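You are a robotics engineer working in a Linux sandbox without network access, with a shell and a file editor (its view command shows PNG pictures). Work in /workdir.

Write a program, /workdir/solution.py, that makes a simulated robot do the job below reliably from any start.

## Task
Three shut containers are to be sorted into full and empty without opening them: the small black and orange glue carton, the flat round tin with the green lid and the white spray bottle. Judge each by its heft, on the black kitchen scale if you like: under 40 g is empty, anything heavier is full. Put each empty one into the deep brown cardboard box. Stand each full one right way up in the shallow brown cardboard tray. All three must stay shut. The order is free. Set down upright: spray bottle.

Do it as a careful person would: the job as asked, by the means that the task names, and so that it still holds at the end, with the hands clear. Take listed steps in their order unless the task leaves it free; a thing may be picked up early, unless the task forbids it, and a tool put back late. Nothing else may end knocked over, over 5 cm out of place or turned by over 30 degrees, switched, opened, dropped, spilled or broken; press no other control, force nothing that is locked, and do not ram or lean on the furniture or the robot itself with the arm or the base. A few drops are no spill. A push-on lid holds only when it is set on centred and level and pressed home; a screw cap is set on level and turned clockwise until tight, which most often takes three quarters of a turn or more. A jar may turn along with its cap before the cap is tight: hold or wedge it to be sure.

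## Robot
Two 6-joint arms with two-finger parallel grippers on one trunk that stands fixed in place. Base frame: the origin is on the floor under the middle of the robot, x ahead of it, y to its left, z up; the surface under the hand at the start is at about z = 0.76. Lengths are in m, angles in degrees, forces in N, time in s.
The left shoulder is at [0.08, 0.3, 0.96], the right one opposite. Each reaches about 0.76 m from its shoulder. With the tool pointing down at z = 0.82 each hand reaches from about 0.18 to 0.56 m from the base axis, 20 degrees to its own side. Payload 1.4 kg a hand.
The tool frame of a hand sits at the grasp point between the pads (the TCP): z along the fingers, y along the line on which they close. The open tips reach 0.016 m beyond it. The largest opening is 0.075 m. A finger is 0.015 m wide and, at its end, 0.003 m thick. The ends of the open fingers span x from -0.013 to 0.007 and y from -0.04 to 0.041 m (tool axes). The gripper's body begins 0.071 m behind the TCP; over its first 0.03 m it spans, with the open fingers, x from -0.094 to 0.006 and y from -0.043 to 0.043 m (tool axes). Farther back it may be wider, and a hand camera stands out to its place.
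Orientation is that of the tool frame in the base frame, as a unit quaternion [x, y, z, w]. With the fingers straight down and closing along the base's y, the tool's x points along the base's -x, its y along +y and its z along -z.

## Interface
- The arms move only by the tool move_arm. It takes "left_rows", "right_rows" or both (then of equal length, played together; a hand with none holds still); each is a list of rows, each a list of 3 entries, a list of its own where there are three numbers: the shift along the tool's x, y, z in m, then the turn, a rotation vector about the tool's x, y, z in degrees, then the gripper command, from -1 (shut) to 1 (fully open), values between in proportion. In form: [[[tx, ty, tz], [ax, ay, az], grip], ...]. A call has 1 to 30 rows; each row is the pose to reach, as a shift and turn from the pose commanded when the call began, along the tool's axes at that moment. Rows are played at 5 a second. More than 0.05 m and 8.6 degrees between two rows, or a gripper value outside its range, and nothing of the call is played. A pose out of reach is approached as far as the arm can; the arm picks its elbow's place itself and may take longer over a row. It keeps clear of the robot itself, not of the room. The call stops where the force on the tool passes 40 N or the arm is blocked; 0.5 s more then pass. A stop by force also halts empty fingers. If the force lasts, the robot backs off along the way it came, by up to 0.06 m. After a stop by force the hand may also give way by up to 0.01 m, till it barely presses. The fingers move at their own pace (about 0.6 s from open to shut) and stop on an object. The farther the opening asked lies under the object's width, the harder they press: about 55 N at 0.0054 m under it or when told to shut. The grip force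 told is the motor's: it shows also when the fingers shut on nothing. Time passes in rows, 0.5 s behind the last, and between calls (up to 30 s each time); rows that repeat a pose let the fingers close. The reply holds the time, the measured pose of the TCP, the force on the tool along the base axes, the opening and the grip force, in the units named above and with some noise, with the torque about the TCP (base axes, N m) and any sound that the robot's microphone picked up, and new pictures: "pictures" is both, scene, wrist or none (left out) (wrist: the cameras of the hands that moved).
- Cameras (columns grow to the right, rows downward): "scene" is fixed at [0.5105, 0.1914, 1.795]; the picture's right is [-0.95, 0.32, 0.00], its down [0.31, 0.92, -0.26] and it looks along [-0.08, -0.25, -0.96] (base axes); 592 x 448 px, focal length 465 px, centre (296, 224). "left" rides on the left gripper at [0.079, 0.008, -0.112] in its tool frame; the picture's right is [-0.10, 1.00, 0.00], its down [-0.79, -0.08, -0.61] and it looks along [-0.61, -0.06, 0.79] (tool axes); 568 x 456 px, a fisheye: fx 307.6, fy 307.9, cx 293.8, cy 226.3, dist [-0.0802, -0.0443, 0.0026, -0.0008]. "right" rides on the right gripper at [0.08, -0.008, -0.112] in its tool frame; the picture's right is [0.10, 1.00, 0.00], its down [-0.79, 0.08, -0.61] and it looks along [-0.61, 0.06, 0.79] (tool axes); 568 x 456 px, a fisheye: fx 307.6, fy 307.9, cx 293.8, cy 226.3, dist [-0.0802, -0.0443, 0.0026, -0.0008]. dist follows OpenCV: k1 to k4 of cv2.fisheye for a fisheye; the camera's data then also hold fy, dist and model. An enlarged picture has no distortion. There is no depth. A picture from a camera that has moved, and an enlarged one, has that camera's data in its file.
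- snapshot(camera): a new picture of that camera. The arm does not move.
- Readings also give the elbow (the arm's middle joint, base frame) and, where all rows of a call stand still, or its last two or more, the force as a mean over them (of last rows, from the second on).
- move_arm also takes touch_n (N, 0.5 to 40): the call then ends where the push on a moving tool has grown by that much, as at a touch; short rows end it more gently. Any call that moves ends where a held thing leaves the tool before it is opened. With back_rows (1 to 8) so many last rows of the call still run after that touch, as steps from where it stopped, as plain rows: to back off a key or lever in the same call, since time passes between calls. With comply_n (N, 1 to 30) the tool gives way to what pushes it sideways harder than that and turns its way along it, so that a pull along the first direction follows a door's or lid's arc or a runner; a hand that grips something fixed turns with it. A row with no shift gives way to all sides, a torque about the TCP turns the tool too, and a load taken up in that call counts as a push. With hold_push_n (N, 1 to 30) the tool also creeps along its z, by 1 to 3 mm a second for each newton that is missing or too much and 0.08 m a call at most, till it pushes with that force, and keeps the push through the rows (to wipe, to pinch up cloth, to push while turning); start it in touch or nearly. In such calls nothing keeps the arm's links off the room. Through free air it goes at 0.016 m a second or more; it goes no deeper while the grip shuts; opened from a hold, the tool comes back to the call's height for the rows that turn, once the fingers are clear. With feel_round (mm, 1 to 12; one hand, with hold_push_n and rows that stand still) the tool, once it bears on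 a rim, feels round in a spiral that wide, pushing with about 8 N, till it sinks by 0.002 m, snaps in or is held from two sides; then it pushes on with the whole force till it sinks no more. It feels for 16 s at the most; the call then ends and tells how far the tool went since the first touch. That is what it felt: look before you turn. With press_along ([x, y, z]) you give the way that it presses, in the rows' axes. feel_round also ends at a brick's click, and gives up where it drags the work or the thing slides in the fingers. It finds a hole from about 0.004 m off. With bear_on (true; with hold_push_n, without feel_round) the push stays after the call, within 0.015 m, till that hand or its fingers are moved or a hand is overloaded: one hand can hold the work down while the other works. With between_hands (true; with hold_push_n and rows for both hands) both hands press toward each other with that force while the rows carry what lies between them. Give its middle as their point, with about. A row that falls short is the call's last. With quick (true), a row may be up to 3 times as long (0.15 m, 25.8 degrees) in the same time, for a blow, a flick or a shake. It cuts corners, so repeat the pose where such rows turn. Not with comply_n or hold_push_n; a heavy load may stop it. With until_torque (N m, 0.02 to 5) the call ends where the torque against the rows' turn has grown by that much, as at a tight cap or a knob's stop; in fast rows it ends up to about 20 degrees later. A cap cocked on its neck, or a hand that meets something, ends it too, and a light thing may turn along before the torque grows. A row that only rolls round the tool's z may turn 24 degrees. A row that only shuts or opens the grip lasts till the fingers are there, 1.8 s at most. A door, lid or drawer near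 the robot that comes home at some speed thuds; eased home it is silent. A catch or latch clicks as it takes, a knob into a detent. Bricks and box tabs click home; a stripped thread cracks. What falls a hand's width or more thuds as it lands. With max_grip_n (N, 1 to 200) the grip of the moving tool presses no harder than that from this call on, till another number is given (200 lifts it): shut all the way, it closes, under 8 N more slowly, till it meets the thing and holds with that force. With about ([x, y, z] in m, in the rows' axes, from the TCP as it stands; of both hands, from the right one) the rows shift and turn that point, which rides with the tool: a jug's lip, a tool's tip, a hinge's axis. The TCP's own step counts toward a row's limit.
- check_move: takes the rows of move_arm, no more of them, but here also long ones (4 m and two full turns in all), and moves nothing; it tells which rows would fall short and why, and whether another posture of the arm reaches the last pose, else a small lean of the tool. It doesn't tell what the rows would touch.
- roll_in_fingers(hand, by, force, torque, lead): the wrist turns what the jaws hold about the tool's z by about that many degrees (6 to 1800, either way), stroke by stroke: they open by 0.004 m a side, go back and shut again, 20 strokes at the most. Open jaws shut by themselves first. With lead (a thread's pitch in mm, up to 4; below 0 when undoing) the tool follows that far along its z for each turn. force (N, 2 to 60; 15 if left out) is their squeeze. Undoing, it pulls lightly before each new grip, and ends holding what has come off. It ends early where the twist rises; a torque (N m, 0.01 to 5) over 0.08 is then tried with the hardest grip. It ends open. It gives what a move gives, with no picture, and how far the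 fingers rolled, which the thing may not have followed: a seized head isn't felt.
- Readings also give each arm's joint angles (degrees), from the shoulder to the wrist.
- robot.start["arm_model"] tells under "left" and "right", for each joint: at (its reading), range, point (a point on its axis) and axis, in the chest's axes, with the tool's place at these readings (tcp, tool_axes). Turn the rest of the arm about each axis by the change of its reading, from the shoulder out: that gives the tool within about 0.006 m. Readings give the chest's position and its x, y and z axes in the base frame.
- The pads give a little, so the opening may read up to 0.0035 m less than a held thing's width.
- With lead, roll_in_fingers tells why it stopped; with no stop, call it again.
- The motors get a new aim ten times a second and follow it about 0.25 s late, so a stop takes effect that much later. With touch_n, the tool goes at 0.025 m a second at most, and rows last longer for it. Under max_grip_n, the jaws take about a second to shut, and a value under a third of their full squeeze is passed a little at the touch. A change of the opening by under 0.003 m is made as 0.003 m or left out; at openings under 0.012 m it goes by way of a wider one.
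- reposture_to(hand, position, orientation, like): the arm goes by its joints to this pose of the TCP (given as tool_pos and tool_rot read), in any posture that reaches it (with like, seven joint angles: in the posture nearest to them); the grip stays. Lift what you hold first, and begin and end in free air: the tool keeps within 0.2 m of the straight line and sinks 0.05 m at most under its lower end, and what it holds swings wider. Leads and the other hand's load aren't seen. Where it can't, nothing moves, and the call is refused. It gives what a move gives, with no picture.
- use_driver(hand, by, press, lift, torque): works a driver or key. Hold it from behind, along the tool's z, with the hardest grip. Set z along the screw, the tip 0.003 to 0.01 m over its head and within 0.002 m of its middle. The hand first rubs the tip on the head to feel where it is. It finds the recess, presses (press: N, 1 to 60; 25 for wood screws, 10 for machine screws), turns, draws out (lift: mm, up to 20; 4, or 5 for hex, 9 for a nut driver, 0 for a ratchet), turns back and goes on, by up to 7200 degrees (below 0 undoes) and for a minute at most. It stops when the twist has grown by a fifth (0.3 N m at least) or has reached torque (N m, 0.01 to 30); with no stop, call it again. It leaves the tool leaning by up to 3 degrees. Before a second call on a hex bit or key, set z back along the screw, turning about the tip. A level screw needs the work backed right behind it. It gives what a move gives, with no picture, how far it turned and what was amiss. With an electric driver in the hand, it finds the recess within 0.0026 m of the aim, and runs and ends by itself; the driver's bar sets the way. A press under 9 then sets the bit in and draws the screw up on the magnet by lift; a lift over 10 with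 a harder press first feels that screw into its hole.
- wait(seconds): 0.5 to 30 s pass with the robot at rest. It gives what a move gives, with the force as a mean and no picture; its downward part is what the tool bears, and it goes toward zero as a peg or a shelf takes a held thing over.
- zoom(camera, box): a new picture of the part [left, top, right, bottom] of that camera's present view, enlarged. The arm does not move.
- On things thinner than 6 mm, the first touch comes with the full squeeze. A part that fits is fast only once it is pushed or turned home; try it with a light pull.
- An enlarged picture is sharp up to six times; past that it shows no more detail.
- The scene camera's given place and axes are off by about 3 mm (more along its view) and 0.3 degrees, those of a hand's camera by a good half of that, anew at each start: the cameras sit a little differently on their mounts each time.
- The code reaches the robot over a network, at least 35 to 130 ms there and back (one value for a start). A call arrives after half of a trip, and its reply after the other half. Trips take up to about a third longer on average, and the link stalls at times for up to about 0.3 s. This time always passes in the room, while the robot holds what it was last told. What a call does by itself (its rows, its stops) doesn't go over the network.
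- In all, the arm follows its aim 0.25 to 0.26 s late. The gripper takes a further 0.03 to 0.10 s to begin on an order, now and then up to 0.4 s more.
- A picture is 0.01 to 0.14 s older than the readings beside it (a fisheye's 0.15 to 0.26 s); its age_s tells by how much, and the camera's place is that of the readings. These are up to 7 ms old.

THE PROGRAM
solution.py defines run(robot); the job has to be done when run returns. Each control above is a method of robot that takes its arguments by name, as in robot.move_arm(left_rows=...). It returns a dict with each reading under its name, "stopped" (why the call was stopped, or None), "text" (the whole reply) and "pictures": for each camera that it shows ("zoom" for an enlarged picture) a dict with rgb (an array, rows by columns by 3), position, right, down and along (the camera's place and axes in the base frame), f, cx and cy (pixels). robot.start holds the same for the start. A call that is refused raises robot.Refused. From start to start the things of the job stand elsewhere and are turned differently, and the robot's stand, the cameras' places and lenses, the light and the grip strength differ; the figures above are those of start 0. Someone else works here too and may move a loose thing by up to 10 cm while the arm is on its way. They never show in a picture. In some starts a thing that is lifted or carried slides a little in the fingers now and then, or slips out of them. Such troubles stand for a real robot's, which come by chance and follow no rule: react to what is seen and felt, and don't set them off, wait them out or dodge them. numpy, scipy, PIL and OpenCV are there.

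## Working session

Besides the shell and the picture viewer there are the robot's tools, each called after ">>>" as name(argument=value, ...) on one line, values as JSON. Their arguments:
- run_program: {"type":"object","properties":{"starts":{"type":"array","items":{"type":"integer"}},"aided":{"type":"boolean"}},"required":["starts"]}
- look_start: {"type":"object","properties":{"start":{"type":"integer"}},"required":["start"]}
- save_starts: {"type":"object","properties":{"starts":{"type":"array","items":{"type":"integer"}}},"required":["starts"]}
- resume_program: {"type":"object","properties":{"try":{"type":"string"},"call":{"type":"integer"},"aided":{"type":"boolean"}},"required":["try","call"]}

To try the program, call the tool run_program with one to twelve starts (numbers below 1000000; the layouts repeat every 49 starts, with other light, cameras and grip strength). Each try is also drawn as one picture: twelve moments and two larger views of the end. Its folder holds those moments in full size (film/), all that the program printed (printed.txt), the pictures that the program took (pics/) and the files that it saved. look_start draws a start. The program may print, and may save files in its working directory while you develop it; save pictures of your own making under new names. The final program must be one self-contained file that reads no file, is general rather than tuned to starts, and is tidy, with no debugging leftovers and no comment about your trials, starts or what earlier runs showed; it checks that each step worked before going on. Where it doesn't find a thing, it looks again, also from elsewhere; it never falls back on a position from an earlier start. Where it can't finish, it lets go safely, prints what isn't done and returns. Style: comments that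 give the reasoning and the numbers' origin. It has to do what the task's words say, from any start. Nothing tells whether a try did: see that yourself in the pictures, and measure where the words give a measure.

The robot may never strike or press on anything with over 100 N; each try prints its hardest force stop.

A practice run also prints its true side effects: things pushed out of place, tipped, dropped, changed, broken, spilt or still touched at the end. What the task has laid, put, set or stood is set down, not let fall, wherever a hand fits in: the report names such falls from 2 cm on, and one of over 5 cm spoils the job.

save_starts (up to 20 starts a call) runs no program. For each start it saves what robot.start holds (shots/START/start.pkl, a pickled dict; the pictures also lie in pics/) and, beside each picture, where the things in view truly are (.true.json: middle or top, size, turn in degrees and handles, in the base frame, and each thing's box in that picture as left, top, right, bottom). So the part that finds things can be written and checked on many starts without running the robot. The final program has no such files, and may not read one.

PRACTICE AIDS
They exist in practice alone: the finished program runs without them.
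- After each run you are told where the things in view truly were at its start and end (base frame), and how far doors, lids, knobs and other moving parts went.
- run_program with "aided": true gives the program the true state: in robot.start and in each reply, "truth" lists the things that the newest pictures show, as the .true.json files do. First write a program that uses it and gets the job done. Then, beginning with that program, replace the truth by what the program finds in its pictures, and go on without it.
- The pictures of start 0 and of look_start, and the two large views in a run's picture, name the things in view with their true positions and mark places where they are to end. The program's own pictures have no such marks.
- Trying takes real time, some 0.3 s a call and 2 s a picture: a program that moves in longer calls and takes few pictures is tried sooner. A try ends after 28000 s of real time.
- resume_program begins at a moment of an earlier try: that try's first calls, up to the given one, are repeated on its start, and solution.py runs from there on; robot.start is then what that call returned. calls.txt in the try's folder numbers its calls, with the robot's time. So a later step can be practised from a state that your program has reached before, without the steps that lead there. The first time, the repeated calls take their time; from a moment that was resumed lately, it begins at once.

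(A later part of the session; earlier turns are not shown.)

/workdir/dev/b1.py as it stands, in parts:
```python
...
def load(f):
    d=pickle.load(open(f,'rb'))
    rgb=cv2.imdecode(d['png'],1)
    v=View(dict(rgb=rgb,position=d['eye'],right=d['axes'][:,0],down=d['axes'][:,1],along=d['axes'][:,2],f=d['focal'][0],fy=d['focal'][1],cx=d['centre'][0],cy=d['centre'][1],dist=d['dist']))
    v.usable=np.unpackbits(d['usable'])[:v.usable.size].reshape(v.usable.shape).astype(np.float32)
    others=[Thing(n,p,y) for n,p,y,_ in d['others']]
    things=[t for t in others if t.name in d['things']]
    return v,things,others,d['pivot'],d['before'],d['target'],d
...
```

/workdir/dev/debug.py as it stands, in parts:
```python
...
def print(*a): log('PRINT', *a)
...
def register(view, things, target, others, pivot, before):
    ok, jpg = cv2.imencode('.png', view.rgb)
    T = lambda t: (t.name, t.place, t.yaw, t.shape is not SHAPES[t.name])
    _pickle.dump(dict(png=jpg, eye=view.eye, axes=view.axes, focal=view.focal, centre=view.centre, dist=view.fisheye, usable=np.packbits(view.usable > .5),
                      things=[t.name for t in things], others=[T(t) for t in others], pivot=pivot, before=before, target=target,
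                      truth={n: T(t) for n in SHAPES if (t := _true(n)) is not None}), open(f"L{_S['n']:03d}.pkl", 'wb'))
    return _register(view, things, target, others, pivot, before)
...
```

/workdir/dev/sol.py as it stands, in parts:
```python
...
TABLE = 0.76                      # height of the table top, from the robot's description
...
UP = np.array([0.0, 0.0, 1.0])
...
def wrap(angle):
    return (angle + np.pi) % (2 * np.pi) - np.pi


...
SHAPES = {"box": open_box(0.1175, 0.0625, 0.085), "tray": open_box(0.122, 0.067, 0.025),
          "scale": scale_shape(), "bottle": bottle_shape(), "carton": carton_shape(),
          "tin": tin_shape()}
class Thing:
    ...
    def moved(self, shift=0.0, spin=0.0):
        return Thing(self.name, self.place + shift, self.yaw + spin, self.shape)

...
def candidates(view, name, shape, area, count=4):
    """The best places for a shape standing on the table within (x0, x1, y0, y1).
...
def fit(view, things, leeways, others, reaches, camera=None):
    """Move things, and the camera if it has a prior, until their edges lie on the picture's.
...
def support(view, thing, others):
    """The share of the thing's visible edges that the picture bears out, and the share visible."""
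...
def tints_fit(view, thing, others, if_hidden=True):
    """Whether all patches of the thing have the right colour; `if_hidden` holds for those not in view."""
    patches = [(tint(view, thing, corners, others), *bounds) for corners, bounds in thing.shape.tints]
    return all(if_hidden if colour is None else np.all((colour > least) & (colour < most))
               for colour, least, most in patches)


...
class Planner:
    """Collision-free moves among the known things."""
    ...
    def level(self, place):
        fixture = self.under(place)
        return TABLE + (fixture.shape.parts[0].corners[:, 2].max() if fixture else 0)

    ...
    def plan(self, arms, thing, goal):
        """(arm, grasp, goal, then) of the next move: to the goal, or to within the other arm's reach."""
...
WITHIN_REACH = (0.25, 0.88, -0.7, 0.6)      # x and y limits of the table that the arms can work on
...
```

View /tmp/m148.png

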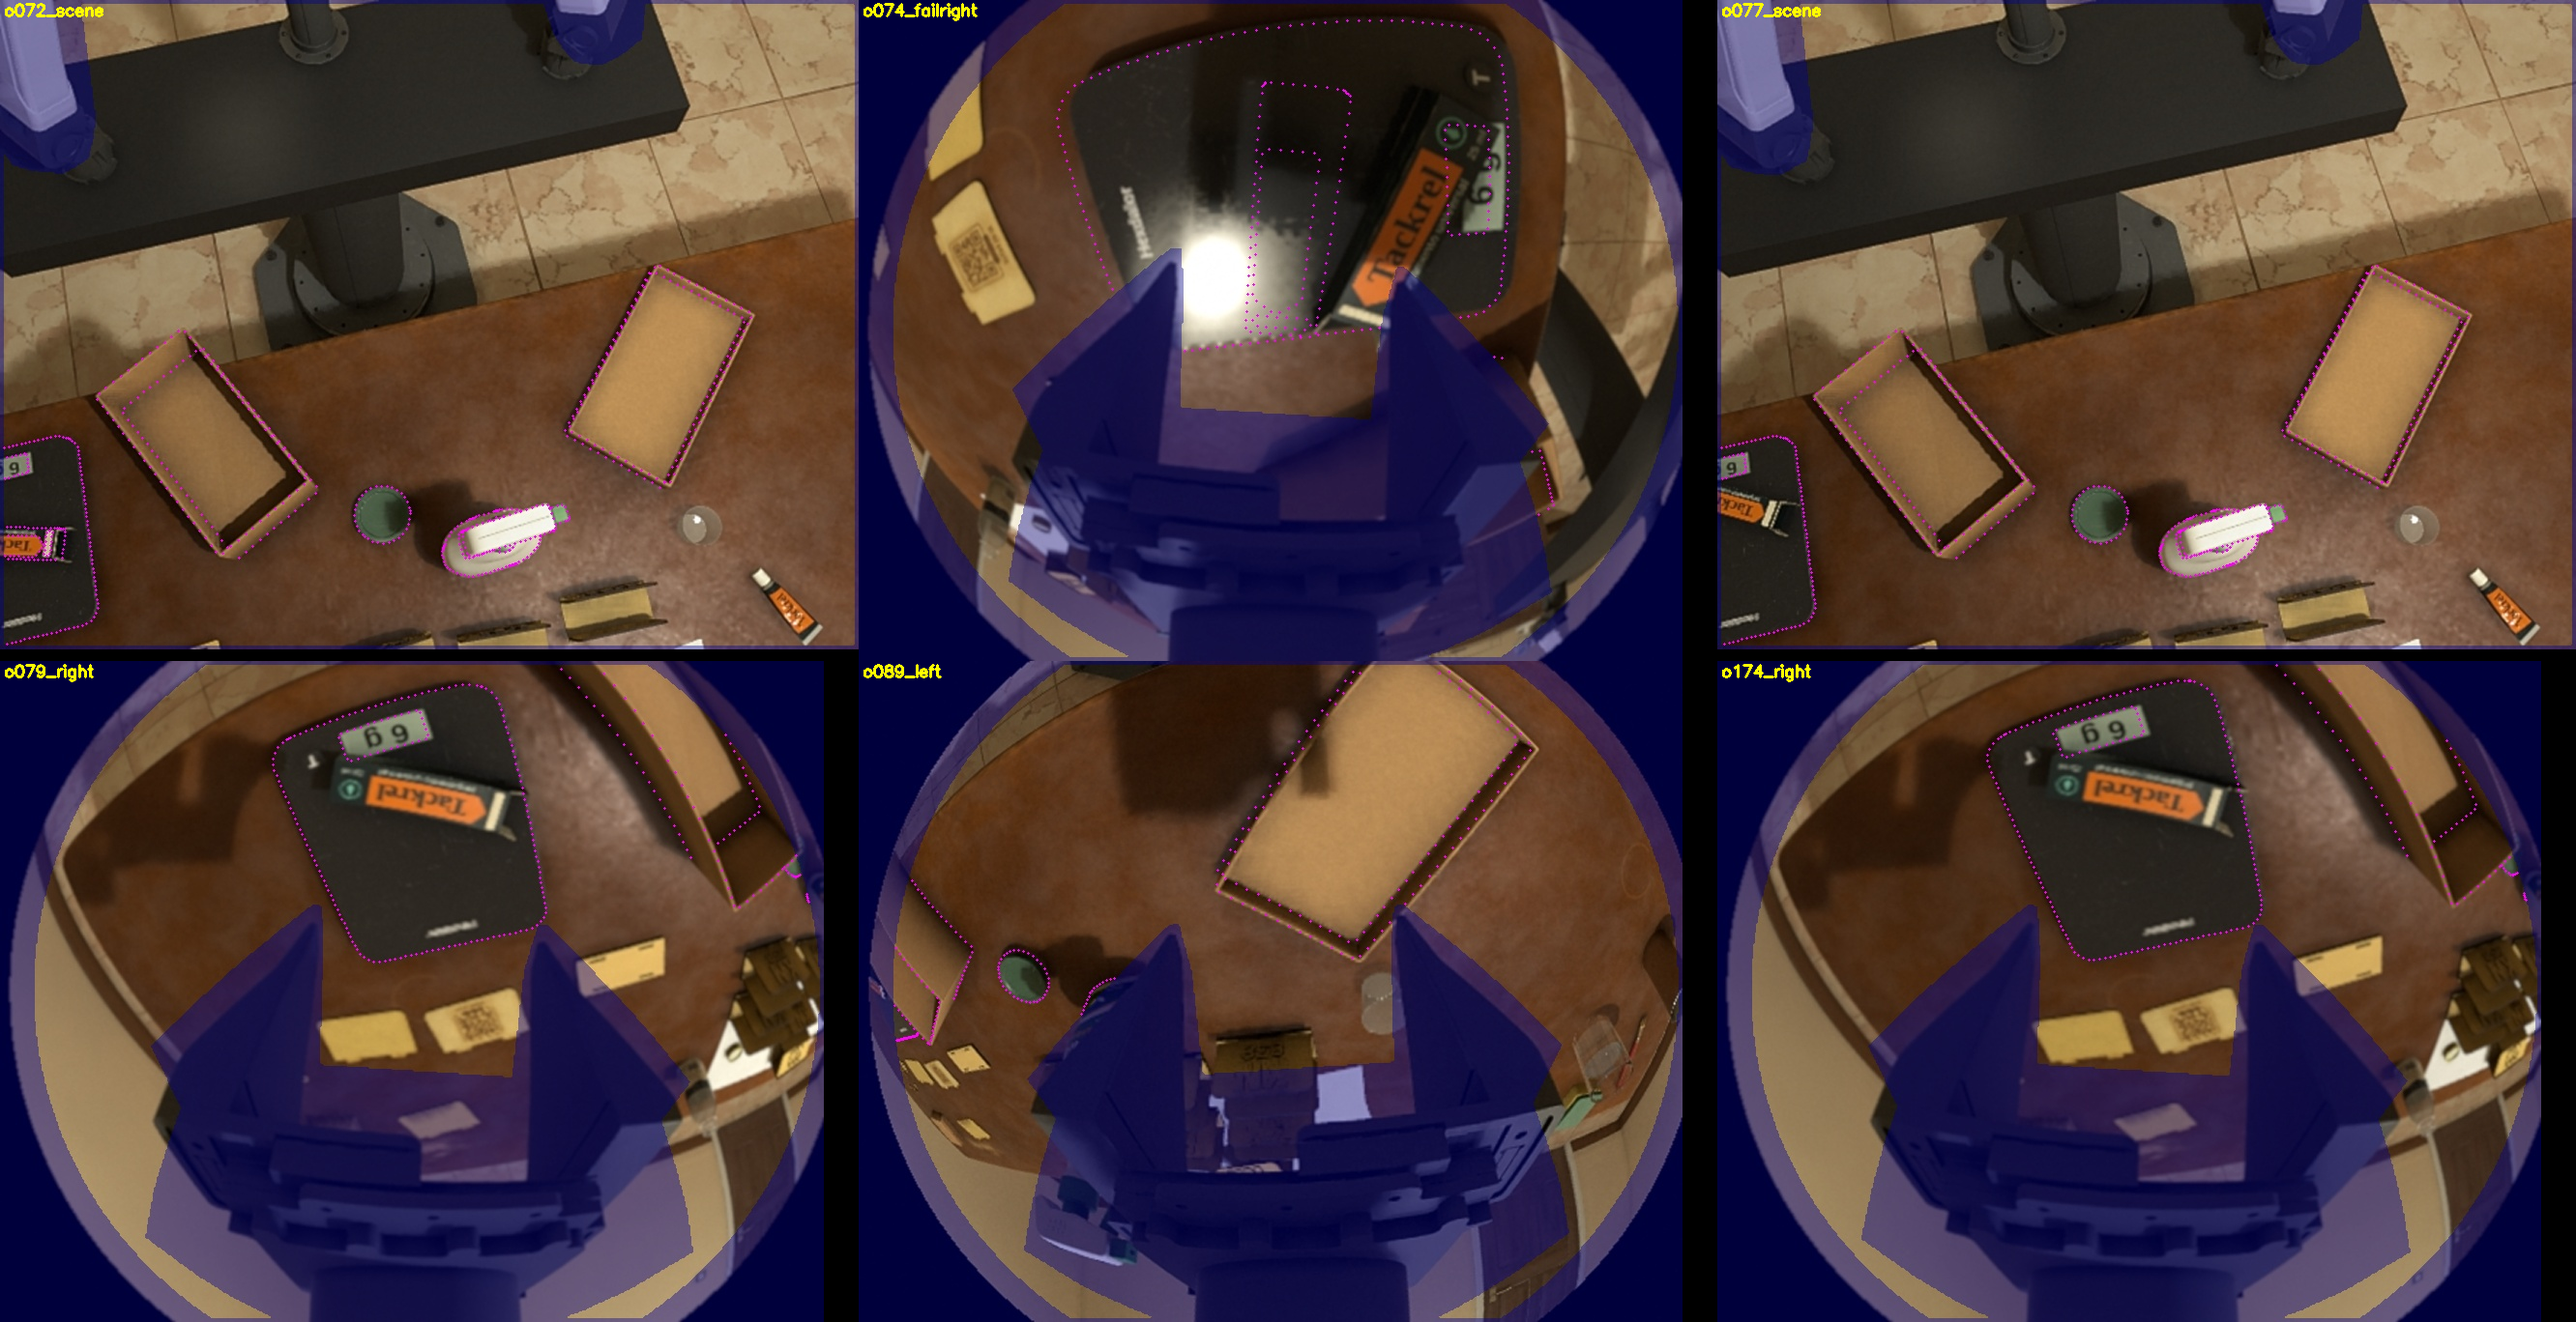

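```bash
cd /workdir; cat src/20_vision.py; cat dev/b1.py | head -40
```

```text
# ---------------------------------------------------------------------------------------------
# Seeing
# ---------------------------------------------------------------------------------------------

def step_strength(change, step):
    """How well a change of colour fits the expected step: its size, less where it runs against."""
    size = norm(change, axis=-1)
    return np.where(np.any(step, axis=-1), (size + (change * step).sum(axis=-1)) / 2, size)


def sample(image, pixels):
    """Bilinear samples at an array of (column, row); a pixel's middle is at +0.5."""
    if not pixels.size:
        return np.zeros(pixels.shape[:-1] + image.shape[2:])
    grid = (pixels.reshape(len(pixels), -1, 2) - 0.5).astype(np.float32)
    values = cv2.remap(image, grid[..., 0], grid[..., 1], cv2.INTER_LINEAR)
    return values.reshape(pixels.shape[:-1] + image.shape[2:])


class View:
    """A picture with its camera. `usable` is 0 where the robot or the lens's rim is in the way."""

    def __init__(self, picture):
        self.rgb = picture["rgb"]
        self.eye = np.array(picture["position"], float)
        self.axes = rotation(rotation_vector(
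            np.array([picture["right"], picture["down"], picture["along"]]).T))
        self.focal = np.array([picture["f"], picture.get("fy", picture["f"])])
        self.centre = np.array([picture["cx"], picture["cy"]])
        self.fisheye = picture.get("dist")
        # Logarithms turn a shadow into a plain offset of the brightness; the 8 tames dark grain.
        log = np.log(cv2.GaussianBlur(self.rgb.astype(np.float32), (0, 0), 0.7) + 8)
        self.colour = np.dstack([log.mean(axis=-1), 2 * (log[..., 0] - log[..., 1]),
                                 1.5 * (log[..., 1] - log[..., 2])])
        self.usable = np.zeros(self.rgb.shape[:2], np.float32)
        self.usable[3:-3, 3:-3] = 1
        if self.fisheye is not None:
            rows, columns = np.indices(self.usable.shape)
            off_axis = np.hypot(columns - self.centre[0], rows - self.centre[1])
            self.usable[off_axis > 0.88 * self.focal[0]] = 0

    def project(self, points):
        seen = (np.asarray(points) - self.eye) @ self.axes
        if self.fisheye is None:
            return self.centre + self.focal * seen[..., :2] / np.maximum(seen[..., 2:], 1e-3)
        aside = norm(seen[..., :2], axis=-1, keepdims=True) + 1e-12
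        angle = np.minimum(np.arctan2(aside, seen[..., 2:]), 1.25)  # the lens model folds back later
        bent = angle * np.polyval([*self.fisheye[::-1], 1], angle ** 2)
        return self.centre + self.focal * seen[..., :2] * bent / aside

    def shift(self, change, pivot):
        """Move the camera: a rotation vector about the pivot, then a shift."""
        spin = rotation(change[:3])
        self.eye, self.axes = pivot + spin @ (self.eye - pivot) + change[3:], spin @ self.axes

    def block_out(self, corners):
        """Mark what a convex body covers as unusable (its chords are sampled, as they bend)."""
        chords = corners[:, None, None] + (corners[None, :, None] - corners[:, None, None]) \
            * np.linspace(0, 1, 5)[:, None]
        hull = cv2.convexHull(self.project(chords.reshape(-1, 3)).astype(np.int32))
        cv2.fillConvexPoly(self.usable, hull, 0)

    def shows(self, points, things=()):
        shown = sample(self.usable, self.project(points)) > 0.5
        for thing in things:
            shown &= ~thing.hides(points, self.eye)
        return shown

    def normals(self, edges):
        """Pixels, inward normals and lengths in the picture of these edge samples."""
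        pixels = self.project(edges[:, 0])
        along = self.project(edges[:, 0] + edges[:, 1]) - pixels
        normal = unit(along[:, ::-1] * [-1, 1])
        inward = self.project(edges[:, 0] + 0.001 * edges[:, 2]) - pixels
        normal[(normal * inward).sum(axis=1) < 0] *= -1
        return pixels, normal, norm(along, axis=1)

    def nearest_edges(self, pixels, normal, steps, reach):
        """Offset along each normal of the best edge within reach, and its clearness (0 to 1)."""
        offsets = np.arange(-reach - 1, reach + 1.01, 0.5)
        line = pixels[:, None] + normal[:, None] * offsets[:, None]
        sideways = normal[:, None, ::-1] * [-1, 1]
        profile = sum(sample(self.colour, line + k * sideways) for k in (-1.5, 0, 1.5)) / 3
        strength = step_strength((profile[:, 4:] - profile[:, :-4]) / 2, steps[:, None])
        offsets = offsets[2:-2]
        # The root keeps a strong edge nearby from drawing the match off a fair one right here.
        peak = strength >= np.maximum(np.roll(strength, 1, axis=1), np.roll(strength, -1, axis=1))
        peak[:, [0, -1]] = False
        best = (peak * np.sqrt(strength.clip(0)) * np.exp(-(offsets / reach) ** 2)).argmax(axis=1)
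        found = np.take_along_axis(strength * peak, best[:, None], axis=1)[:, 0]
        return offsets[best], np.clip((found - GRAIN) / (CLEAR_EDGE - GRAIN), 0, 1)


GRAIN, CLEAR_EDGE = 0.015, 0.06    # change of log colour per pixel: the table's grain, a real edge
CELL = 0.0025                      # cell of the search grid: about one pixel of the scene camera


def edge_map(slopes, direction, step):
    """Where a picture has an edge whose inside lies in that direction (0 to 1, a cell's leeway)."""
    cos, sin = np.cos(direction), np.sin(direction)
    across = step_strength(cos * slopes[0] + sin * slopes[1], step)
    along = norm(cos * slopes[1] - sin * slopes[0], axis=-1)
    return cv2.dilate(np.clip((across - along) / CLEAR_EDGE, 0, 1).astype(np.float32), np.ones((2, 2)))


def candidates(view, name, shape, area, count=4):
    """The best places for a shape standing on the table within (x0, x1, y0, y1).

    Redrawn as if seen from straight above at the height of the shape's plan, the picture shows
    that plan in its true size wherever it is, so only place and turn have to be tried.
    """
    pad = int(shape.radius / CELL) + 2
    xs, ys = (np.arange(low - pad * CELL, high + pad * CELL, CELL) for low, high in (area[:2], area[2:]))
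    grid = np.stack(np.meshgrid(xs, ys, TABLE + shape.plan[0, 0, 2], indexing="ij"), axis=-1)[:, :, 0]
    pixels = view.project(grid)
    pitch = norm(pixels[len(xs) // 2, 1:] - pixels[len(xs) // 2, :-1], axis=-1).mean()
    flat = sample(cv2.GaussianBlur(view.colour, (0, 0), max(0.1, 0.4 * pitch)), pixels)
    usable = cv2.erode(sample(view.usable, pixels), np.ones((3, 3))) > 0.9
    slopes, maps = np.gradient(flat, axis=(0, 1)), {}
    yaws = np.arange(0, shape.period + 1e-9, 2 * CELL / shape.radius)
    best = np.zeros((len(xs) - 2 * pad, len(ys) - 2 * pad), np.float32)
    best_yaw = best.copy()
    for yaw in yaws:
        score = np.zeros_like(best)
        for point, _, inward, step in shape.plan:
            sector = round((np.arctan2(inward[1], inward[0]) + yaw) * 8 / np.pi) % 16
            if (sector, *step) not in maps:
                # What is out of sight counts as a faint edge: neither for nor against the place.
                maps[(sector, *step)] = np.where(usable, edge_map(slopes, sector * np.pi / 8, step),
                                                 np.float32(0.25))
            i, j = np.round((turn(2, yaw) @ point)[:2] / CELL).astype(int) + pad
            score += maps[(sector, *step)][i:i + score.shape[0], j:j + score.shape[1]]
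        best_yaw[score > best] = yaw
        best = np.maximum(best, score)
    found = []
    for _ in range(count):
        i, j = np.unravel_index(best.argmax(), best.shape)
        place = (xs[i + pad] - CELL / 2, ys[j + pad] - CELL / 2, TABLE)  # dilation adds half a cell
        found.append((best[i, j] / len(shape.plan), Thing(name, place, best_yaw[i, j], shape)))
        best[max(0, i - 5):i + 6, max(0, j - 5):j + 6] = 0
    return found


def visible_edges(view, thing, others):
    """The thing's edges that this view should show, and what share of them all that is."""
    edges = thing.edges(view.eye)
    edges = edges[~thing.hides(edges[:, 0], view.eye)]
    shown = view.shows(edges[:, 0], [other for other in others if other.name != thing.name])
    length = norm(edges[:, 1], axis=1)
    return edges[shown], length[shown].sum() / (length.sum() + 1e-9)


def fit(view, things, leeways, others, reaches, camera=None):
    """Move things, and the camera if it has a prior, until their edges lie on the picture's.

    leeways: for each thing, how far off its place may be. reaches: the search width in pixels of
    each round. camera: (pivot, covariance, change made so far) of the camera's pose.
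    Returns the fitted things, the camera's whole change and the covariance of that.
    """
    pivot, covariance, change = camera or (view.eye, np.eye(6) * 1e-12, np.zeros(6))
    state = np.r_[change, np.zeros(3 * len(things))]
    prior = np.diag(np.r_[np.zeros(6), np.outer(leeways, [1, 1, 6]).ravel() ** -2.0])
    prior[:6, :6] = np.linalg.inv(covariance)
    fitted, information = list(things), prior
    for reach in reaches:
        rows, offsets, weights = [], [], []
        for k, thing in enumerate(fitted):
            edges = visible_edges(view, thing, others)[0]
            if len(edges) < 4:
                continue
            pixels, normal, length = view.normals(edges)
            offset, clear = view.nearest_edges(pixels, normal, edges[:, 3], reach)
            pull = np.stack([((view.project(edges[:, 0] + nudge) - pixels) * normal).sum(axis=1) / 1e-5
                             for nudge in np.eye(3) * 1e-5], axis=1)
            row = np.zeros((len(edges), len(state)))
            row[:, :3], row[:, 3:6] = np.cross(pull, edges[:, 0] - pivot), -pull
            row[:, 6 + 3 * k:9 + 3 * k] = np.c_[pull[:, :2], np.cross(edges[:, 0] - thing.place, pull)[:, 2]]
            rows.append(row)
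            offsets.append(offset)
            weights.append(clear * length / 10)       # ten pixels of edge count as one measurement
        if not rows:
            break
        rows, offsets, weights = np.vstack(rows), np.concatenate(offsets), np.concatenate(weights)
        step = np.zeros(len(state))
        for _ in range(4):                            # edges that fit badly lose their say
            trust = weights / (1 + ((offsets - rows @ step) / (0.3 + reach / 4)) ** 2)
            information = rows.T @ (rows * trust[:, None]) + prior
            step = np.linalg.solve(information, rows.T @ (trust * offsets) - prior @ state)
        state += step
        view.shift(step[:6], pivot)
        pivot = pivot + step[3:6]
        fitted = [thing.moved(np.append(delta[:2], 0), delta[2] * (thing.shape.period > 0))
                  for thing, delta in zip(things, state[6:].reshape(-1, 3))]
    return fitted, state[:6], np.linalg.inv(information)[:6, :6]


def support(view, thing, others):
    """The share of the thing's visible edges that the picture bears out, and the share visible."""
    edges, share = visible_edges(view, thing, others)
    if len(edges) < 4:
        return 0.0, 0.0
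    pixels, normal, length = view.normals(edges)
    # The shapes are good to about 1.5 mm, which is several pixels from close by.
    leeway = max(1.0, 0.0015 * view.focal[0] / norm(edges[:, 0] - view.eye, axis=1).mean())
    offset, clear = view.nearest_edges(pixels, normal, edges[:, 3], 2 * leeway)
    return np.average(clear * (abs(offset) <= leeway), weights=length + 1e-9), share


Match = collections.namedtuple("Match", "score view things borne change after")


def register(view, things, target, others, pivot, before):
    """The Match of a hand camera's pose and the things' places that best explains its picture.

    `before` is the covariance of the pose (a turn about the pivot, then a shift), and only the
    target may be much out of place. A fit is easily caught by the wrong one of several parallel
    edges, so it is begun from many poses.
    """
    known = {thing.name: thing.place for thing in things}

    def attempt(things, change, reaches):
        trial = copy.copy(view)
        trial.shift(change, pivot)
        leeways = [0.008 if thing.name == target else 0.002 for thing in things]
        things, change, after = fit(trial, things, leeways, others, reaches, (pivot + change[3:], before, change))
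        borne, shares = np.reshape([support(trial, thing, others) for thing in things], (-1, 2)).T
        # Chance alone bears out about 0.3 of any outline. Unlikely changes count against a match.
        score = (borne - 0.3) @ (shares * [1 + (thing.name == target) for thing in things])
        unlikely = change @ np.linalg.solve(before, change) + sum(
            (norm(thing.place - known[thing.name]) / 0.008) ** 2 for thing in things)
        return Match(score - 0.01 * unlikely, trial, things, borne, change, after)

    # First a grid of turns about the lens, as wide as the doubt; a fit reaches about 2 degrees.
    distance = next((norm(thing.place - view.eye) for thing in things if thing.name == target), 0.3)
    doubt = np.sqrt(np.trace(before[:3, :3]) / 3 + (np.trace(before[3:, 3:]) / 3 + 0.004 ** 2) / distance ** 2)
    grid = rad(2.5) * np.array(list(itertools.product(range(-4, 5), repeat=2)))
    spins = grid[norm(grid, axis=1) < 2.5 * doubt] @ view.axes[:, :2].T
    best = max((attempt(things, np.r_[spin, np.cross(view.eye - pivot, spin)], (10, 6, 3)) for spin in spins),
               key=lambda match: match.score)
    # Then hops in all directions from the best so far and, if it is fairly sure, from the expected pose.
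    random = np.random.default_rng(0)
    for k in range(24):
        hop = random.multivariate_normal(np.zeros(6), before) * min(1.5, rad(2) / doubt)
        nudged = [thing.moved(np.append(random.normal(0, 0.004, 2), 0) * (thing.name == target))
                  for thing in things]
        start = hop if k % 3 == 0 and doubt < rad(2) else hop + best.change
        reaches = (6, 4, 3, 2) if k % 2 else (16, 10, 6, 3, 2)
        best = max(best, attempt(nudged, start, reaches), key=lambda match: match.score)
    # What the picture doesn't bear out has been moved, and must have no say.
    kept = [new if new.name == target else old
            for old, new, borne in zip(things, best.things, best.borne) if borne > 0.4]
    return attempt(kept, best.change, (4, 3, 2))


def tint(view, thing, corners, others):
    """The colour of an oblong on the thing, or None if most of it is out of sight."""
    shares = np.array(list(itertools.product(np.linspace(0, 1, 7), repeat=2)))
    points = thing.world(corners[0] + shares @ (corners[[1, 3]] - corners[0]))
    shown = view.shows(points, [other for other in others if other.name != thing.name])
    if shown.mean() <= 0.5:
        return None
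    return np.median(sample(view.colour, view.project(points[shown])), axis=0)


def tints_fit(view, thing, others, if_hidden=True):
    """Whether all patches of the thing have the right colour; `if_hidden` holds for those not in view."""
    patches = [(tint(view, thing, corners, others), *bounds) for corners, bounds in thing.shape.tints]
    return all(if_hidden if colour is None else np.all((colour > least) & (colour < most))
               for colour, least, most in patches)


import sys, pickle, glob, time
from sol import *
np.set_printoptions(precision=1,suppress=True,linewidth=200)
def load(f):
    d=pickle.load(open(f,'rb'))
    rgb=cv2.imdecode(d['png'],1)
    v=View(dict(rgb=rgb,position=d['eye'],right=d['axes'][:,0],down=d['axes'][:,1],along=d['axes'][:,2],f=d['focal'][0],fy=d['focal'][1],cx=d['centre'][0],cy=d['centre'][1],dist=d['dist']))
    v.usable=np.unpackbits(d['usable'])[:v.usable.size].reshape(v.usable.shape).astype(np.float32)
    others=[Thing(n,p,y) for n,p,y,_ in d['others']]
    things=[t for t in others if t.name in d['things']]
    return v,things,others,d['pivot'],d['before'],d['target'],d
def draw(view,things,f):
    im = cv2.resize(np.ascontiguousarray(view.rgb[..., ::-1]), None, fx=1.5, fy=1.5, interpolation=cv2.INTER_CUBIC)
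    for t in things:
        for u in view.project(visible_edges(view, t, things)[0][:, 0]): cv2.circle(im, (int(u[0] * 1.5), int(u[1] * 1.5)), 1, (255, 0, 255), -1)
    cv2.imwrite(f,im)
def score_of(view,fitted,others,target):
    return sum((b-.3)*s*(1+(t.name==target)) for t in fitted for b,s in [support(view,t,others)])
def heavy(v,things,others,pivot,before,target,n=30):
    rng=np.random.default_rng(0); best=None
    starts=[np.zeros(6)]+list(rng.multivariate_normal(np.zeros(6),before*2.0,n))
    for k,c in enumerate(starts):
        tr=copy.copy(v); tr.shift(c,pivot)
        le=[0.008 if t.name==target else 0.002 for t in things]
        fitted,ch,after=fit(tr,things,le,others,(20,14,10,6,4,3,2) if k%2==0 else (10,6,4,3,2),(pivot+c[3:],before,c))
        s=score_of(tr,fitted,others,target)-0.005*ch@np.linalg.solve(before,ch)
        if best is None or s>best[0]: best=(s,tr,fitted,ch)
    return best
def rel(view,fitted,target,pivot,change):
    # where the target lies as seen from the tool
    t=next((t for t in fitted if t.name==target),None)
    if t is None: return None
    return (t.place-view.eye)@view.axes
if __name__=='__main__':
    files=sorted(glob.glob(sys.argv[1]))[int(sys.argv[2])::int(sys.argv[3])]
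    out={}
    for f in files:
        v,things,others,pivot,before,target,d=load(f)
        t0=time.process_time()
        sc,tr,fitted,sup,ch,after=register(v,things,[],others,pivot,before,target); t1=time.process_time()
```

```bash
cd /workdir; sed -n '95,244p' src/10_shapes.py; cat dev/debug.py | head -90
```

```text
class Shape:
    """What a thing looks like. The first part of a fixture is what things stand on.

    marks: painted or creased edges. plan: the level outlines by which it is first spotted.
    tints: oblongs on it, each with the least and the most that its colour can be.
    """

    def __init__(self, parts, marks=(), plan=(), period=0, tints=()):
        self.parts, self.marks, self.plan, self.tints = parts, list(marks), plan, tints
        self.period = rad(period)             # the turn after which it looks the same again
        self.corners = np.vstack([part.corners for part in parts])
        self.height = self.corners[:, 2].max()
        self.radius = norm(self.corners[:, :2], axis=1).max()
        seams = np.vstack([part.corners[part.seams[:, 2:]] for part in parts])
        on_seams = along_segments(*seams.swapaxes(0, 1), seams[:, 0], ANY_STEP, 0.015)[:, 0]
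        skin = np.vstack([self.corners, on_seams])      # thinned to one point in each 18 mm cube
        self.skin = skin[np.unique(np.round(skin / 0.018), axis=0, return_index=True)[1]]


def open_box(a, b, height):
    """A cardboard box with half sides a and b, 3 mm walls and a floor 4 mm over the table."""
    walls = [(-a, a, -b, 0.003 - b), (-a, a, b - 0.003, b),
             (-a, 0.003 - a, -b, b), (a - 0.003, a, -b, b)]
    parts = [Part(block(-a, a, -b, b, 0, FLOOR))] + [Part(block(*wall, 0, height)) for wall in walls]
    rim, floor, foot = (outline(oblong(inset - a, a - inset, inset - b, b - inset, z), spacing=0.01)
                        for inset, z in ((0.0015, height), (0.003, FLOOR), (0, 0)))
    return Shape(parts, [rim, floor, foot], rim, 180, [(oblong(-0.09, 0.09, -0.04, 0.04, height), BROWN)])


def carton_shape():
    label = outline([(-0.047, 0.0034, 0.026), (-0.039, -0.008, 0.026), (0.033, -0.008, 0.026),
                     (0.033, 0.0147, 0.026), (-0.039, 0.0147, 0.026)], MORE_ORANGE)
    bar = outline(oblong(-0.055, -0.0485, -0.014, 0.014, 0.026), BRIGHTER)
    body = Part(block(-0.059, 0.059, -0.017, 0.017, 0, 0.026), BLACKER)
    tabs = [Part(np.array([(x, side * (y + thick), z) for x, y in ((-0.059, 0.016), (-0.073, 0.019))
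                           for thick in (0, 0.001) for z in (0.001, 0.025)])) for side in (1, -1)]
    top = outline(oblong(-0.059, 0.059, -0.017, 0.017, 0.026), BLACKER, 0.008)
    tints = [(oblong(-0.035, 0.03, -0.006, 0.013, 0.026), ORANGE),
             (oblong(0.037, 0.057, -0.014, 0.014, 0.026), NOT_RED)]
    return Shape([body] + tabs, [label, bar], np.vstack([top, label, bar]), 360, tints)


def tin_shape():
    lid = Part(round_part((0.0325, 0.009), (0.0325, 0.016), (0.0305, 0.019), count=32), GREENER)
    body = Part(round_part((0.029, 0), (0.029, 0.009), count=12))
    return Shape([lid, body], [], outline(ring(0.032, 0.032, 0.016, count=32), GREENER), 0,
                 [(TIN_TOP, NOT_RED)])


def upturned_tin_shape():
    lid = Part(round_part((0.0305, 0), (0.0325, 0.003), (0.0325, 0.01), count=32))
    body = Part(round_part((0.029, 0.01), (0.029, 0.019), count=12))
    base = outline(ring(0.029, 0.029, 0.019, count=32), BRIGHTER)
    return Shape([lid, body], [base], base, 0, [(TIN_TOP, BARE_METAL)])


def bottle_shape():
    """The neck's axis is the origin, and the nozzle points along -x.

    Its parts reach into each other, so that no edge is expected where they join.
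    """
    def bevelled(*profile):
        nudges = 0.0025 * np.vstack([np.eye(3), -np.eye(3)])
        return np.vstack([[x, y, z] + nudges for x, z in profile for y in (-0.0096, 0.0096)])

    body = [(ring(a, b, z) + ring(a, b, z, corner=b)) / 2         # fuller than an ellipse
            for a, b, z in ((0.053, 0.029, 0.003), (0.053, 0.029, 0.105), (0.0385, 0.0275, 0.135))]
    trigger = [oblong(x - 0.0031, x + 0.0031, -0.006, 0.006, z)
               for x, z in ((-0.0363, 0.25), (-0.0433, 0.222), (-0.0405, 0.2033))]
    parts = [Part(np.vstack([*body, round_part((0.0134, 0.1843)), 0.2 * UP]), ANY_STEP),
             Part(round_part((0.0134, 0.17), (0.0134, 0.22), count=16), ANY_STEP),            # neck
             Part(round_part((0.0162, 0.2105), (0.0162, 0.2282), count=16), GREENER),         # collar
             Part(round_part((0.0107, 0.22), (0.0107, 0.2415), count=12), GREENER),           # stem
             Part(bevelled((-0.0419, 0.2521), (-0.0419, 0.2675), (0.0194, 0.2675), (0.0287, 0.2618),
                           (0.034, 0.244), (-0.01, 0.244)), ANY_STEP),                        # head
             Part(bevelled((0.017, 0.244), (0.034, 0.244), (0.0373, 0.2329), (0.034, 0.2303)), ANY_STEP),
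             Part(block(-0.0576, -0.0445, -0.0071, 0.0071, 0.2542, 0.2686), GREENER),         # nozzle
             Part(np.vstack(trigger))]
    plan = [outline(oblong(-0.044, 0.036, -0.012, 0.012, 0.267), WHITER, 0.008),
            outline(oblong(-0.058, -0.044, -0.0075, 0.0075, 0.267), GREENER, 0.003)]
    tints = [(oblong(-0.036, 0.024, -0.006, 0.006, 0.27), WHITE),
             (oblong(-0.054, -0.048, -0.004, 0.004, 0.267), NOT_RED)]
    return Shape(parts, [], np.vstack(plan), 360, tints)


def scale_shape():
    """The display is on the -x side, and the tare button beside it."""
    slab = Part(np.vstack([ring(0.11, 0.085, z, corner=0.02) for z in (0.003, 0.018)]), BLACKER)
    button = Part(block(-0.096, -0.076, -0.065, -0.045, 0.018, 0.022))
    display = outline(oblong(DISPLAY_X - 0.012, DISPLAY_X + 0.012, -0.03, 0.03, 0.018), BRIGHTER)
    top = outline(ring(0.11, 0.085, 0.018, corner=0.02, count=8), BLACKER, 0.012)
    return Shape([slab, button], [display], np.vstack([top, display]), 360,
                 [(oblong(-0.06, 0.09, -0.07, 0.07, 0.018), GREY)])


FLOOR = 0.004                      # height of the floors of box and tray over the table
DISPLAY_X = -0.086                 # middle of the display, from the middle of the scale
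TIN_TOP = oblong(-0.016, 0.016, -0.016, 0.016, 0.019)
UPTURNED_TIN = upturned_tin_shape()
SHAPES = {"box": open_box(0.1175, 0.0625, 0.085), "tray": open_box(0.122, 0.067, 0.025),
          "scale": scale_shape(), "bottle": bottle_shape(), "carton": carton_shape(),
          "tin": tin_shape()}


class Thing:
    """A shape at a place: the middle of its underside, and its turn about the vertical."""

    def __init__(self, name, place, yaw, shape=None):
        self.name, self.shape = name, shape or SHAPES[name]
        self.place, self.yaw = np.array(place, float), float(yaw)
        self.axes = turn(2, self.yaw)

    def moved(self, shift=0.0, spin=0.0):
        return Thing(self.name, self.place + shift, self.yaw + spin, self.shape)

    def local(self, points):
        return (points - self.place) @ self.axes

    def world(self, points):
        return np.asarray(points) @ self.axes.T + self.place

    def distance(self, points, bare=False):
        """Signed distances to the thing (`bare`: without its floor); beyond 8 cm a lower bound."""
        x, y, z = np.moveaxis(points - self.place, -1, 0)
        result = np.maximum(np.sqrt(x * x + y * y) - self.shape.radius, z - self.shape.height)
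        near = result < 0.08
        if near.any():
            local = self.local(points[near])
            result[near] = np.min([part.distance(local) for part in self.shape.parts[bare:]], axis=0)
        return result

    def overlaps(self, other):
        """Whether the two would stand on the same ground, by more than a measuring error."""
        ground = ConvexHull(self.world(self.shape.corners)[:, :2]).equations
        return inside_by(ground, np.vstack([other.world(other.shape.skin), other.place])).max() > 0.008

    def hides(self, points, eye):
        points, eye = self.local(points), self.local(eye)
        return np.any([part.hides(points, eye) for part in self.shape.parts], axis=0)

    def edges(self, eye):
        """The edge samples (see along_segments) to be expected from that eye, in the base frame."""
        rows = np.vstack(self.shape.marks + [part.silhouette(self.local(eye))
                                             for part in self.shape.parts if part.step is not None])
        rows[:, :3] = rows[:, :3] @ self.axes.T
        rows[:, 0] += self.place
        return rows




# ===== development wrapper =====
import time as _time, pickle as _pickle, traceback as _tb
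np.set_printoptions(precision=1, suppress=True, linewidth=220)
_LOG = open('log.txt', 'w'); _S = {'t': 0, 'n': 0, 'truth': {}, 'pic': 0, 'cpu': _time.process_time()}
_print = print
def log(*a): _print(f"[{_S['n']:3d} {_S['t']:5.1f} c{_time.process_time()-_S['cpu']:3.0f}]", *a, file=_LOG, flush=True)
def print(*a): log('PRINT', *a)
_NAMES = {'box': 'packing box', 'tray': 'box lid', 'scale': 'kitchen scale', 'bottle': 'spray bottle', 'carton': 'glue box', 'tin': 'tin lid'}
def _true(n):
    t = _S['truth'].get(_NAMES[n])
    if not t: return None
    yaw = rad(t['yaw']); p = np.array([*t['centre'][:2], t['foot_top_z'][0]])
    if n == 'carton': p = p + turn(2, yaw) @ [.007, 0, 0]
    if n == 'bottle': p = p + turn(2, yaw) @ [.003, 0, 0]
    if n == 'scale': yaw += np.pi / 2
    if n == 'tin': p[2] -= .009; yaw = 0
    return Thing(n, p, yaw)
def _desc(t):
    s = f"{t.name}{t.place*1000}@{np.degrees(wrap(t.yaw)):.0f}"; T = _true(t.name)
    if T is not None:
        per = t.shape.period or 1e9
        s += f" err{(t.place-T.place)*1000}@{np.degrees(wrap((t.yaw-T.yaw)*2*np.pi/per)*per/2/np.pi)*(per<9):.0f}"
    return s
class _Robot:
    def __init__(s, r):
        s.r = r; s.start = r.start; s.Refused = r.Refused
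        for t in r.start.get('truth') or []: _S['truth'][t['name']] = t
    def __getattr__(s, k):
        f = getattr(s.r, k)
        def g(**kw):
            rep = f(**kw); _S['n'] += 1; _S['t'] = rep.get('time_s', _S['t'])
            if k == 'snapshot':
                for t in rep.get('truth') or []: _S['truth'][t['name']] = t
            if rep.get('stopped'): log('STOPPED', rep['stopped'])
            for line in rep['text'].split('\n'):
                if 'sound' in line.lower() or 'heard' in line.lower(): log('SOUND', line)
            return rep
        return g
def _wrap(cls, name, after=None, before=None):
    f = getattr(cls, name)
    def g(*a, **k):
        if before: before(*a, **k)
        r = f(*a, **k)
        if after: after(r, *a, **k)
        return r
    setattr(cls, name, g)
def _P(p): return np.r_[p[:3] * 1000, np.degrees(wrap(p[3:]))]
def _draw(view, things, tag):
    im = cv2.resize(np.ascontiguousarray(view.rgb[..., ::-1]), None, fx=1.5, fy=1.5, interpolation=cv2.INTER_CUBIC)
    m = cv2.resize(view.usable, im.shape[1::-1]) < .5; im[m] = im[m] * 0.6 + np.array([60, 0, 0])
    for t in things:
        for u in view.project(visible_edges(view, t, things)[0][:, 0]): cv2.circle(im, (int(u[0] * 1.5), int(u[1] * 1.5)), 1, (255, 0, 255), -1)
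    cv2.imwrite(f"o{_S['n']:03d}_{tag}.jpg", im)
def _after_view(v, s, camera, box=None):
    if not box: _S['view'] = v
_wrap(Lookout, 'view', _after_view)
def _after_survey(r, s):
    v = _S['view']; O = list(s.things.values()); _draw(v, O, 'scene')
    log('survey', ' '.join('%s:%.2f/%.2f' % (t.name, *support(v, t, O)) for t in O))
    for t in O:
        if _S.get('last' + t.name) is not t: log('     ', _desc(t)); _S['last' + t.name] = t
_wrap(Lookout, 'survey', _after_survey)
_wrap(Lookout, 'sightings', lambda r, s, cam, v, n, *a: log('   sightings', cam, n, [(round(float(b), 2), (t.place[:2] * 1000).round().tolist()) for b, t in r]))
_wrap(Lookout, 'lose', None, lambda s, n: log('LOSE', n))
_look = Lookout.look
def _look2(s, arm, target=None):
    p0 = arm.pose(); t0 = s.things.get(target); O0 = list(s.things.values())
    try: v = _look(s, arm, target)
    except Trouble: _draw(_S['view'], O0, 'fail' + arm.name); raise
    O = list(s.things.values()); _draw(v, O, arm.name)
    log('look', arm.name, target, 'dpose', _P(arm.pose() - p0), 'dthing', t0 and (s.things[target].place - t0.place)[:2] * 1000,
        ' '.join('%s:%.2f/%.2f' % (t.name, *u) for t in O if (u := support(v, t, O))[1] > .1), _desc(s.things[target]) if target else '')
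    return v
Lookout.look = _look2
_wrap(Lookout, 'read_scale', lambda r, *a: log('read', r))
_wrap(Arm, 'go', lambda r, s, pose, *a, **k: log('   go', s.name, _P(pose), 'miss', _P(s.pose() - pose), 'load %.1f heft %.1f gap %.1f' % (s.load, s.heft(), s.gap * 1000)))
def _creep(r, s, q, learning=.5):
    t = s.grasp.thing_at(s.pose()); p, a, _ = forward(s.side, q)
    log('      creep', (t.place - [0, 0, TABLE]) * 1000, 'miss', (s.tcp - p) * 1000, np.degrees(s.joints - q)[1:4], 'load %.1f heft %.1f gap %.1f' % (s.load, s.heft(), s.gap * 1000))
_wrap(Arm, 'creep', _creep)
_wrap(Job, 'lower', lambda r, *a: log('LOWERED %.1f' % (r * 1000)))
_wrap(Arm, 'shut', lambda r, s, f: log('   shut gap %.1f' % (s.gap * 1000), _P(s.pose())))
_wrap(Job, 'take', None, lambda s, arm, g: log('TAKE', arm.name, g.taken.name, _P(g.pose), 'gap', g.gap, 'cost %.1f' % g.cost, 'care', s.planner.care, "".join(s.planner.berths) or "-", 'skew %.0f' % np.degrees(wrap(g.pose[3] - g.taken.yaw))))
_wrap(Job, 'plan_delivery', lambda r, s, arm, goals: log('DELIVER', r[0], _P(r[1]), 'height %.0f' % (1000 * (r[2][0, 2] - r[1][2])), 'care', s.planner.care, "".join(s.planner.berths) or "-"))
_wrap(Job, 'set_down', None, lambda s, arm, pose: log('SETDOWN', _P(pose), 'at', _P(arm.pose())))
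_wrap(Job, 'look_around', None, lambda s: log('LOOKAROUND', [n for n in SHAPES if n not in s.things]))
def _dump(s):
    _pickle.dump(({n: (t.place, t.yaw) for n, t in s.things.items()}, [a.errors for a in s.arms], None, s.planner.resting,
```

```bash
cd /workdir; sed -n '90,120p' dev/debug.py; cat > dev/s1.py <<'EOF'
from b1 import *
def probe(f,name='carton',area=WITHIN_REACH,verbose=True):
    v,things,others,pivot,before,target,d=load(f)
    others=[t for t in others if t.name!=name]; things=[t for t in things if t.name!=name]
    m=register(v,things,None,others,pivot,before); v=m.view
    P=Planner({t.name:t for t in others}); out=[]
    for score,thing in candidates(v,name,SHAPES[name],area):
        sight = thing.place + thing.shape.plan[0, 0, 2] * UP - v.eye
        thing = thing.moved(sight / sight[2] * (P.level(thing.place) - TABLE))
        t=fit(v,[thing],[0.01],others,(8,5,3,2))[0][0]; b,s=support(v,t,others)
        out.append((score,b,s,tints_fit(v,t,others),tints_fit(v,t,others,False),t))
        if verbose: print('  %.2f borne %.2f share %.2f'%(score,b,s),out[-1][3:5],t.place*1000,'%.0f'%np.degrees(wrap(t.yaw)))
    return out
if __name__=='__main__':
    for f in sys.argv[1:]:
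        print(f); probe(f)
EOF
cd dev; export OMP_NUM_THREADS=1 OPENBLAS_NUM_THREADS=1; python3 s1.py ../runs/040_start148/L{079,081,083,089,098,117,174}.pkl
```

```text
    _pickle.dump(({n: (t.place, t.yaw) for n, t in s.things.items()}, [a.errors for a in s.arms], None, s.planner.resting,
                  {n: [s.next_goal(n)] * (n in s.undone()) for n in CONTAINERS}), open(f"s{_S['n']:03d}.pkl", 'wb'))
_wrap(Job, 'move_next', None, _dump)
_register = register
def register(view, things, target, others, pivot, before):
    ok, jpg = cv2.imencode('.png', view.rgb)
    T = lambda t: (t.name, t.place, t.yaw, t.shape is not SHAPES[t.name])
    _pickle.dump(dict(png=jpg, eye=view.eye, axes=view.axes, focal=view.focal, centre=view.centre, dist=view.fisheye, usable=np.packbits(view.usable > .5),
                      things=[t.name for t in things], others=[T(t) for t in others], pivot=pivot, before=before, target=target,
                      truth={n: T(t) for n in SHAPES if (t := _true(n)) is not None}), open(f"L{_S['n']:03d}.pkl", 'wb'))
    return _register(view, things, target, others, pivot, before)
_run = run
def run(robot):
    try: _run(_Robot(robot))
    except Exception: log(_tb.format_exc()); _print('CRASH', _tb.format_exc()[-300:])
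    log('END'); _print('calls', _S['n'], 'time', _S['t'], 'cpu %.0f' % (_time.process_time() - _S['cpu']))
_wrap(Job, 'confirm', None, lambda s, n: log('CONFIRM', _desc(s.things[n])))
../runs/040_start148/L079.pkl
  0.84 borne 0.64 share 1.00 (True, True) [ 444.3 -461.8  778. ] -118
  0.67 borne 0.43 share 1.00 (False, False) [ 390.1 -496.3  778. ] -91
  0.66 borne 0.37 share 1.00 (False, False) [ 454.8 -445.1  778. ] 64
  0.65 borne 0.45 share 1.00 (False, False) [ 436.9 -474.7  778. ] -120
../runs/040_start148/L081.pkl
  0.81 borne 0.60 share 1.00 (True, True) [ 444.8 -463.5  778. ] -120
  0.74 borne 0.56 share 0.98 (False, False) [545.5 283.3 764. ] 140
  0.73 borne 0.43 share 0.80 (False, False) [ 355.  -208.3  764. ] 26
  0.68 borne 0.35 share 1.00 (False, False) [469.2 192.9 760. ] 139
../runs/040_start148/L083.pkl
  0.77 borne 0.66 share 0.91 (False, False) [ 442.9 -461.9  778. ] -119
  0.75 borne 0.61 share 0.98 (False, False) [545.2 286.1 764. ] 140
  0.71 borne 0.49 share 0.84 (False, False) [ 507.7 -196.6  764. ] 118
  0.70 borne 0.39 share 1.00 (False, False) [476.1 187.4 760. ] 139
../runs/040_start148/L089.pkl
  0.61 borne 0.46 share 0.99 (False, False) [454.1 397.5 764. ] -44
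  0.56 borne 0.43 share 0.88 (False, False) [311.2  61.2 760. ] -93
  0.56 borne 0.19 share 0.85 (False, False) [521.8 353.3 764. ] 137
  0.56 borne 0.91 share 0.42 (True, False) [ 560.4 -261.4  760. ] -68
../runs/040_start148/L098.pkl
  0.85 borne 0.68 share 1.00 (True, True) [ 444.4 -461.2  778. ] -119
  0.70 borne 0.38 share 1.00 (False, False) [ 451.9 -447.5  778. ] 62
  0.65 borne 0.44 share 1.00 (False, False) [ 390.4 -495.8  778. ] -91
  0.65 borne 0.36 share 0.50 (False, False) [ 468.  -284.7  764. ] 23
../runs/040_start148/L117.pkl
  0.85 borne 0.69 share 1.00 (True, True) [ 442.9 -462.   778. ] -118
  0.68 borne 0.44 share 1.00 (False, False) [ 389.2 -496.4  778. ] -91
  0.66 borne 0.46 share 1.00 (False, False) [ 452.7 -444.6  778. ] 62
  0.66 borne 0.47 share 1.00 (True, True) [ 436.  -474.4  778. ] -120
../runs/040_start148/L174.pkl
  0.83 borne 0.70 share 1.00 (True, True) [ 444.6 -460.8  778. ] -119
  0.66 borne 0.46 share 1.00 (False, False) [ 391.  -495.2  778. ] -91
  0.65 borne 0.48 share 1.00 (False, False) [ 437.5 -473.4  778. ] -120
  0.65 borne 0.37 share 0.50 (False, False) [ 455. -290.  764.] 23
```

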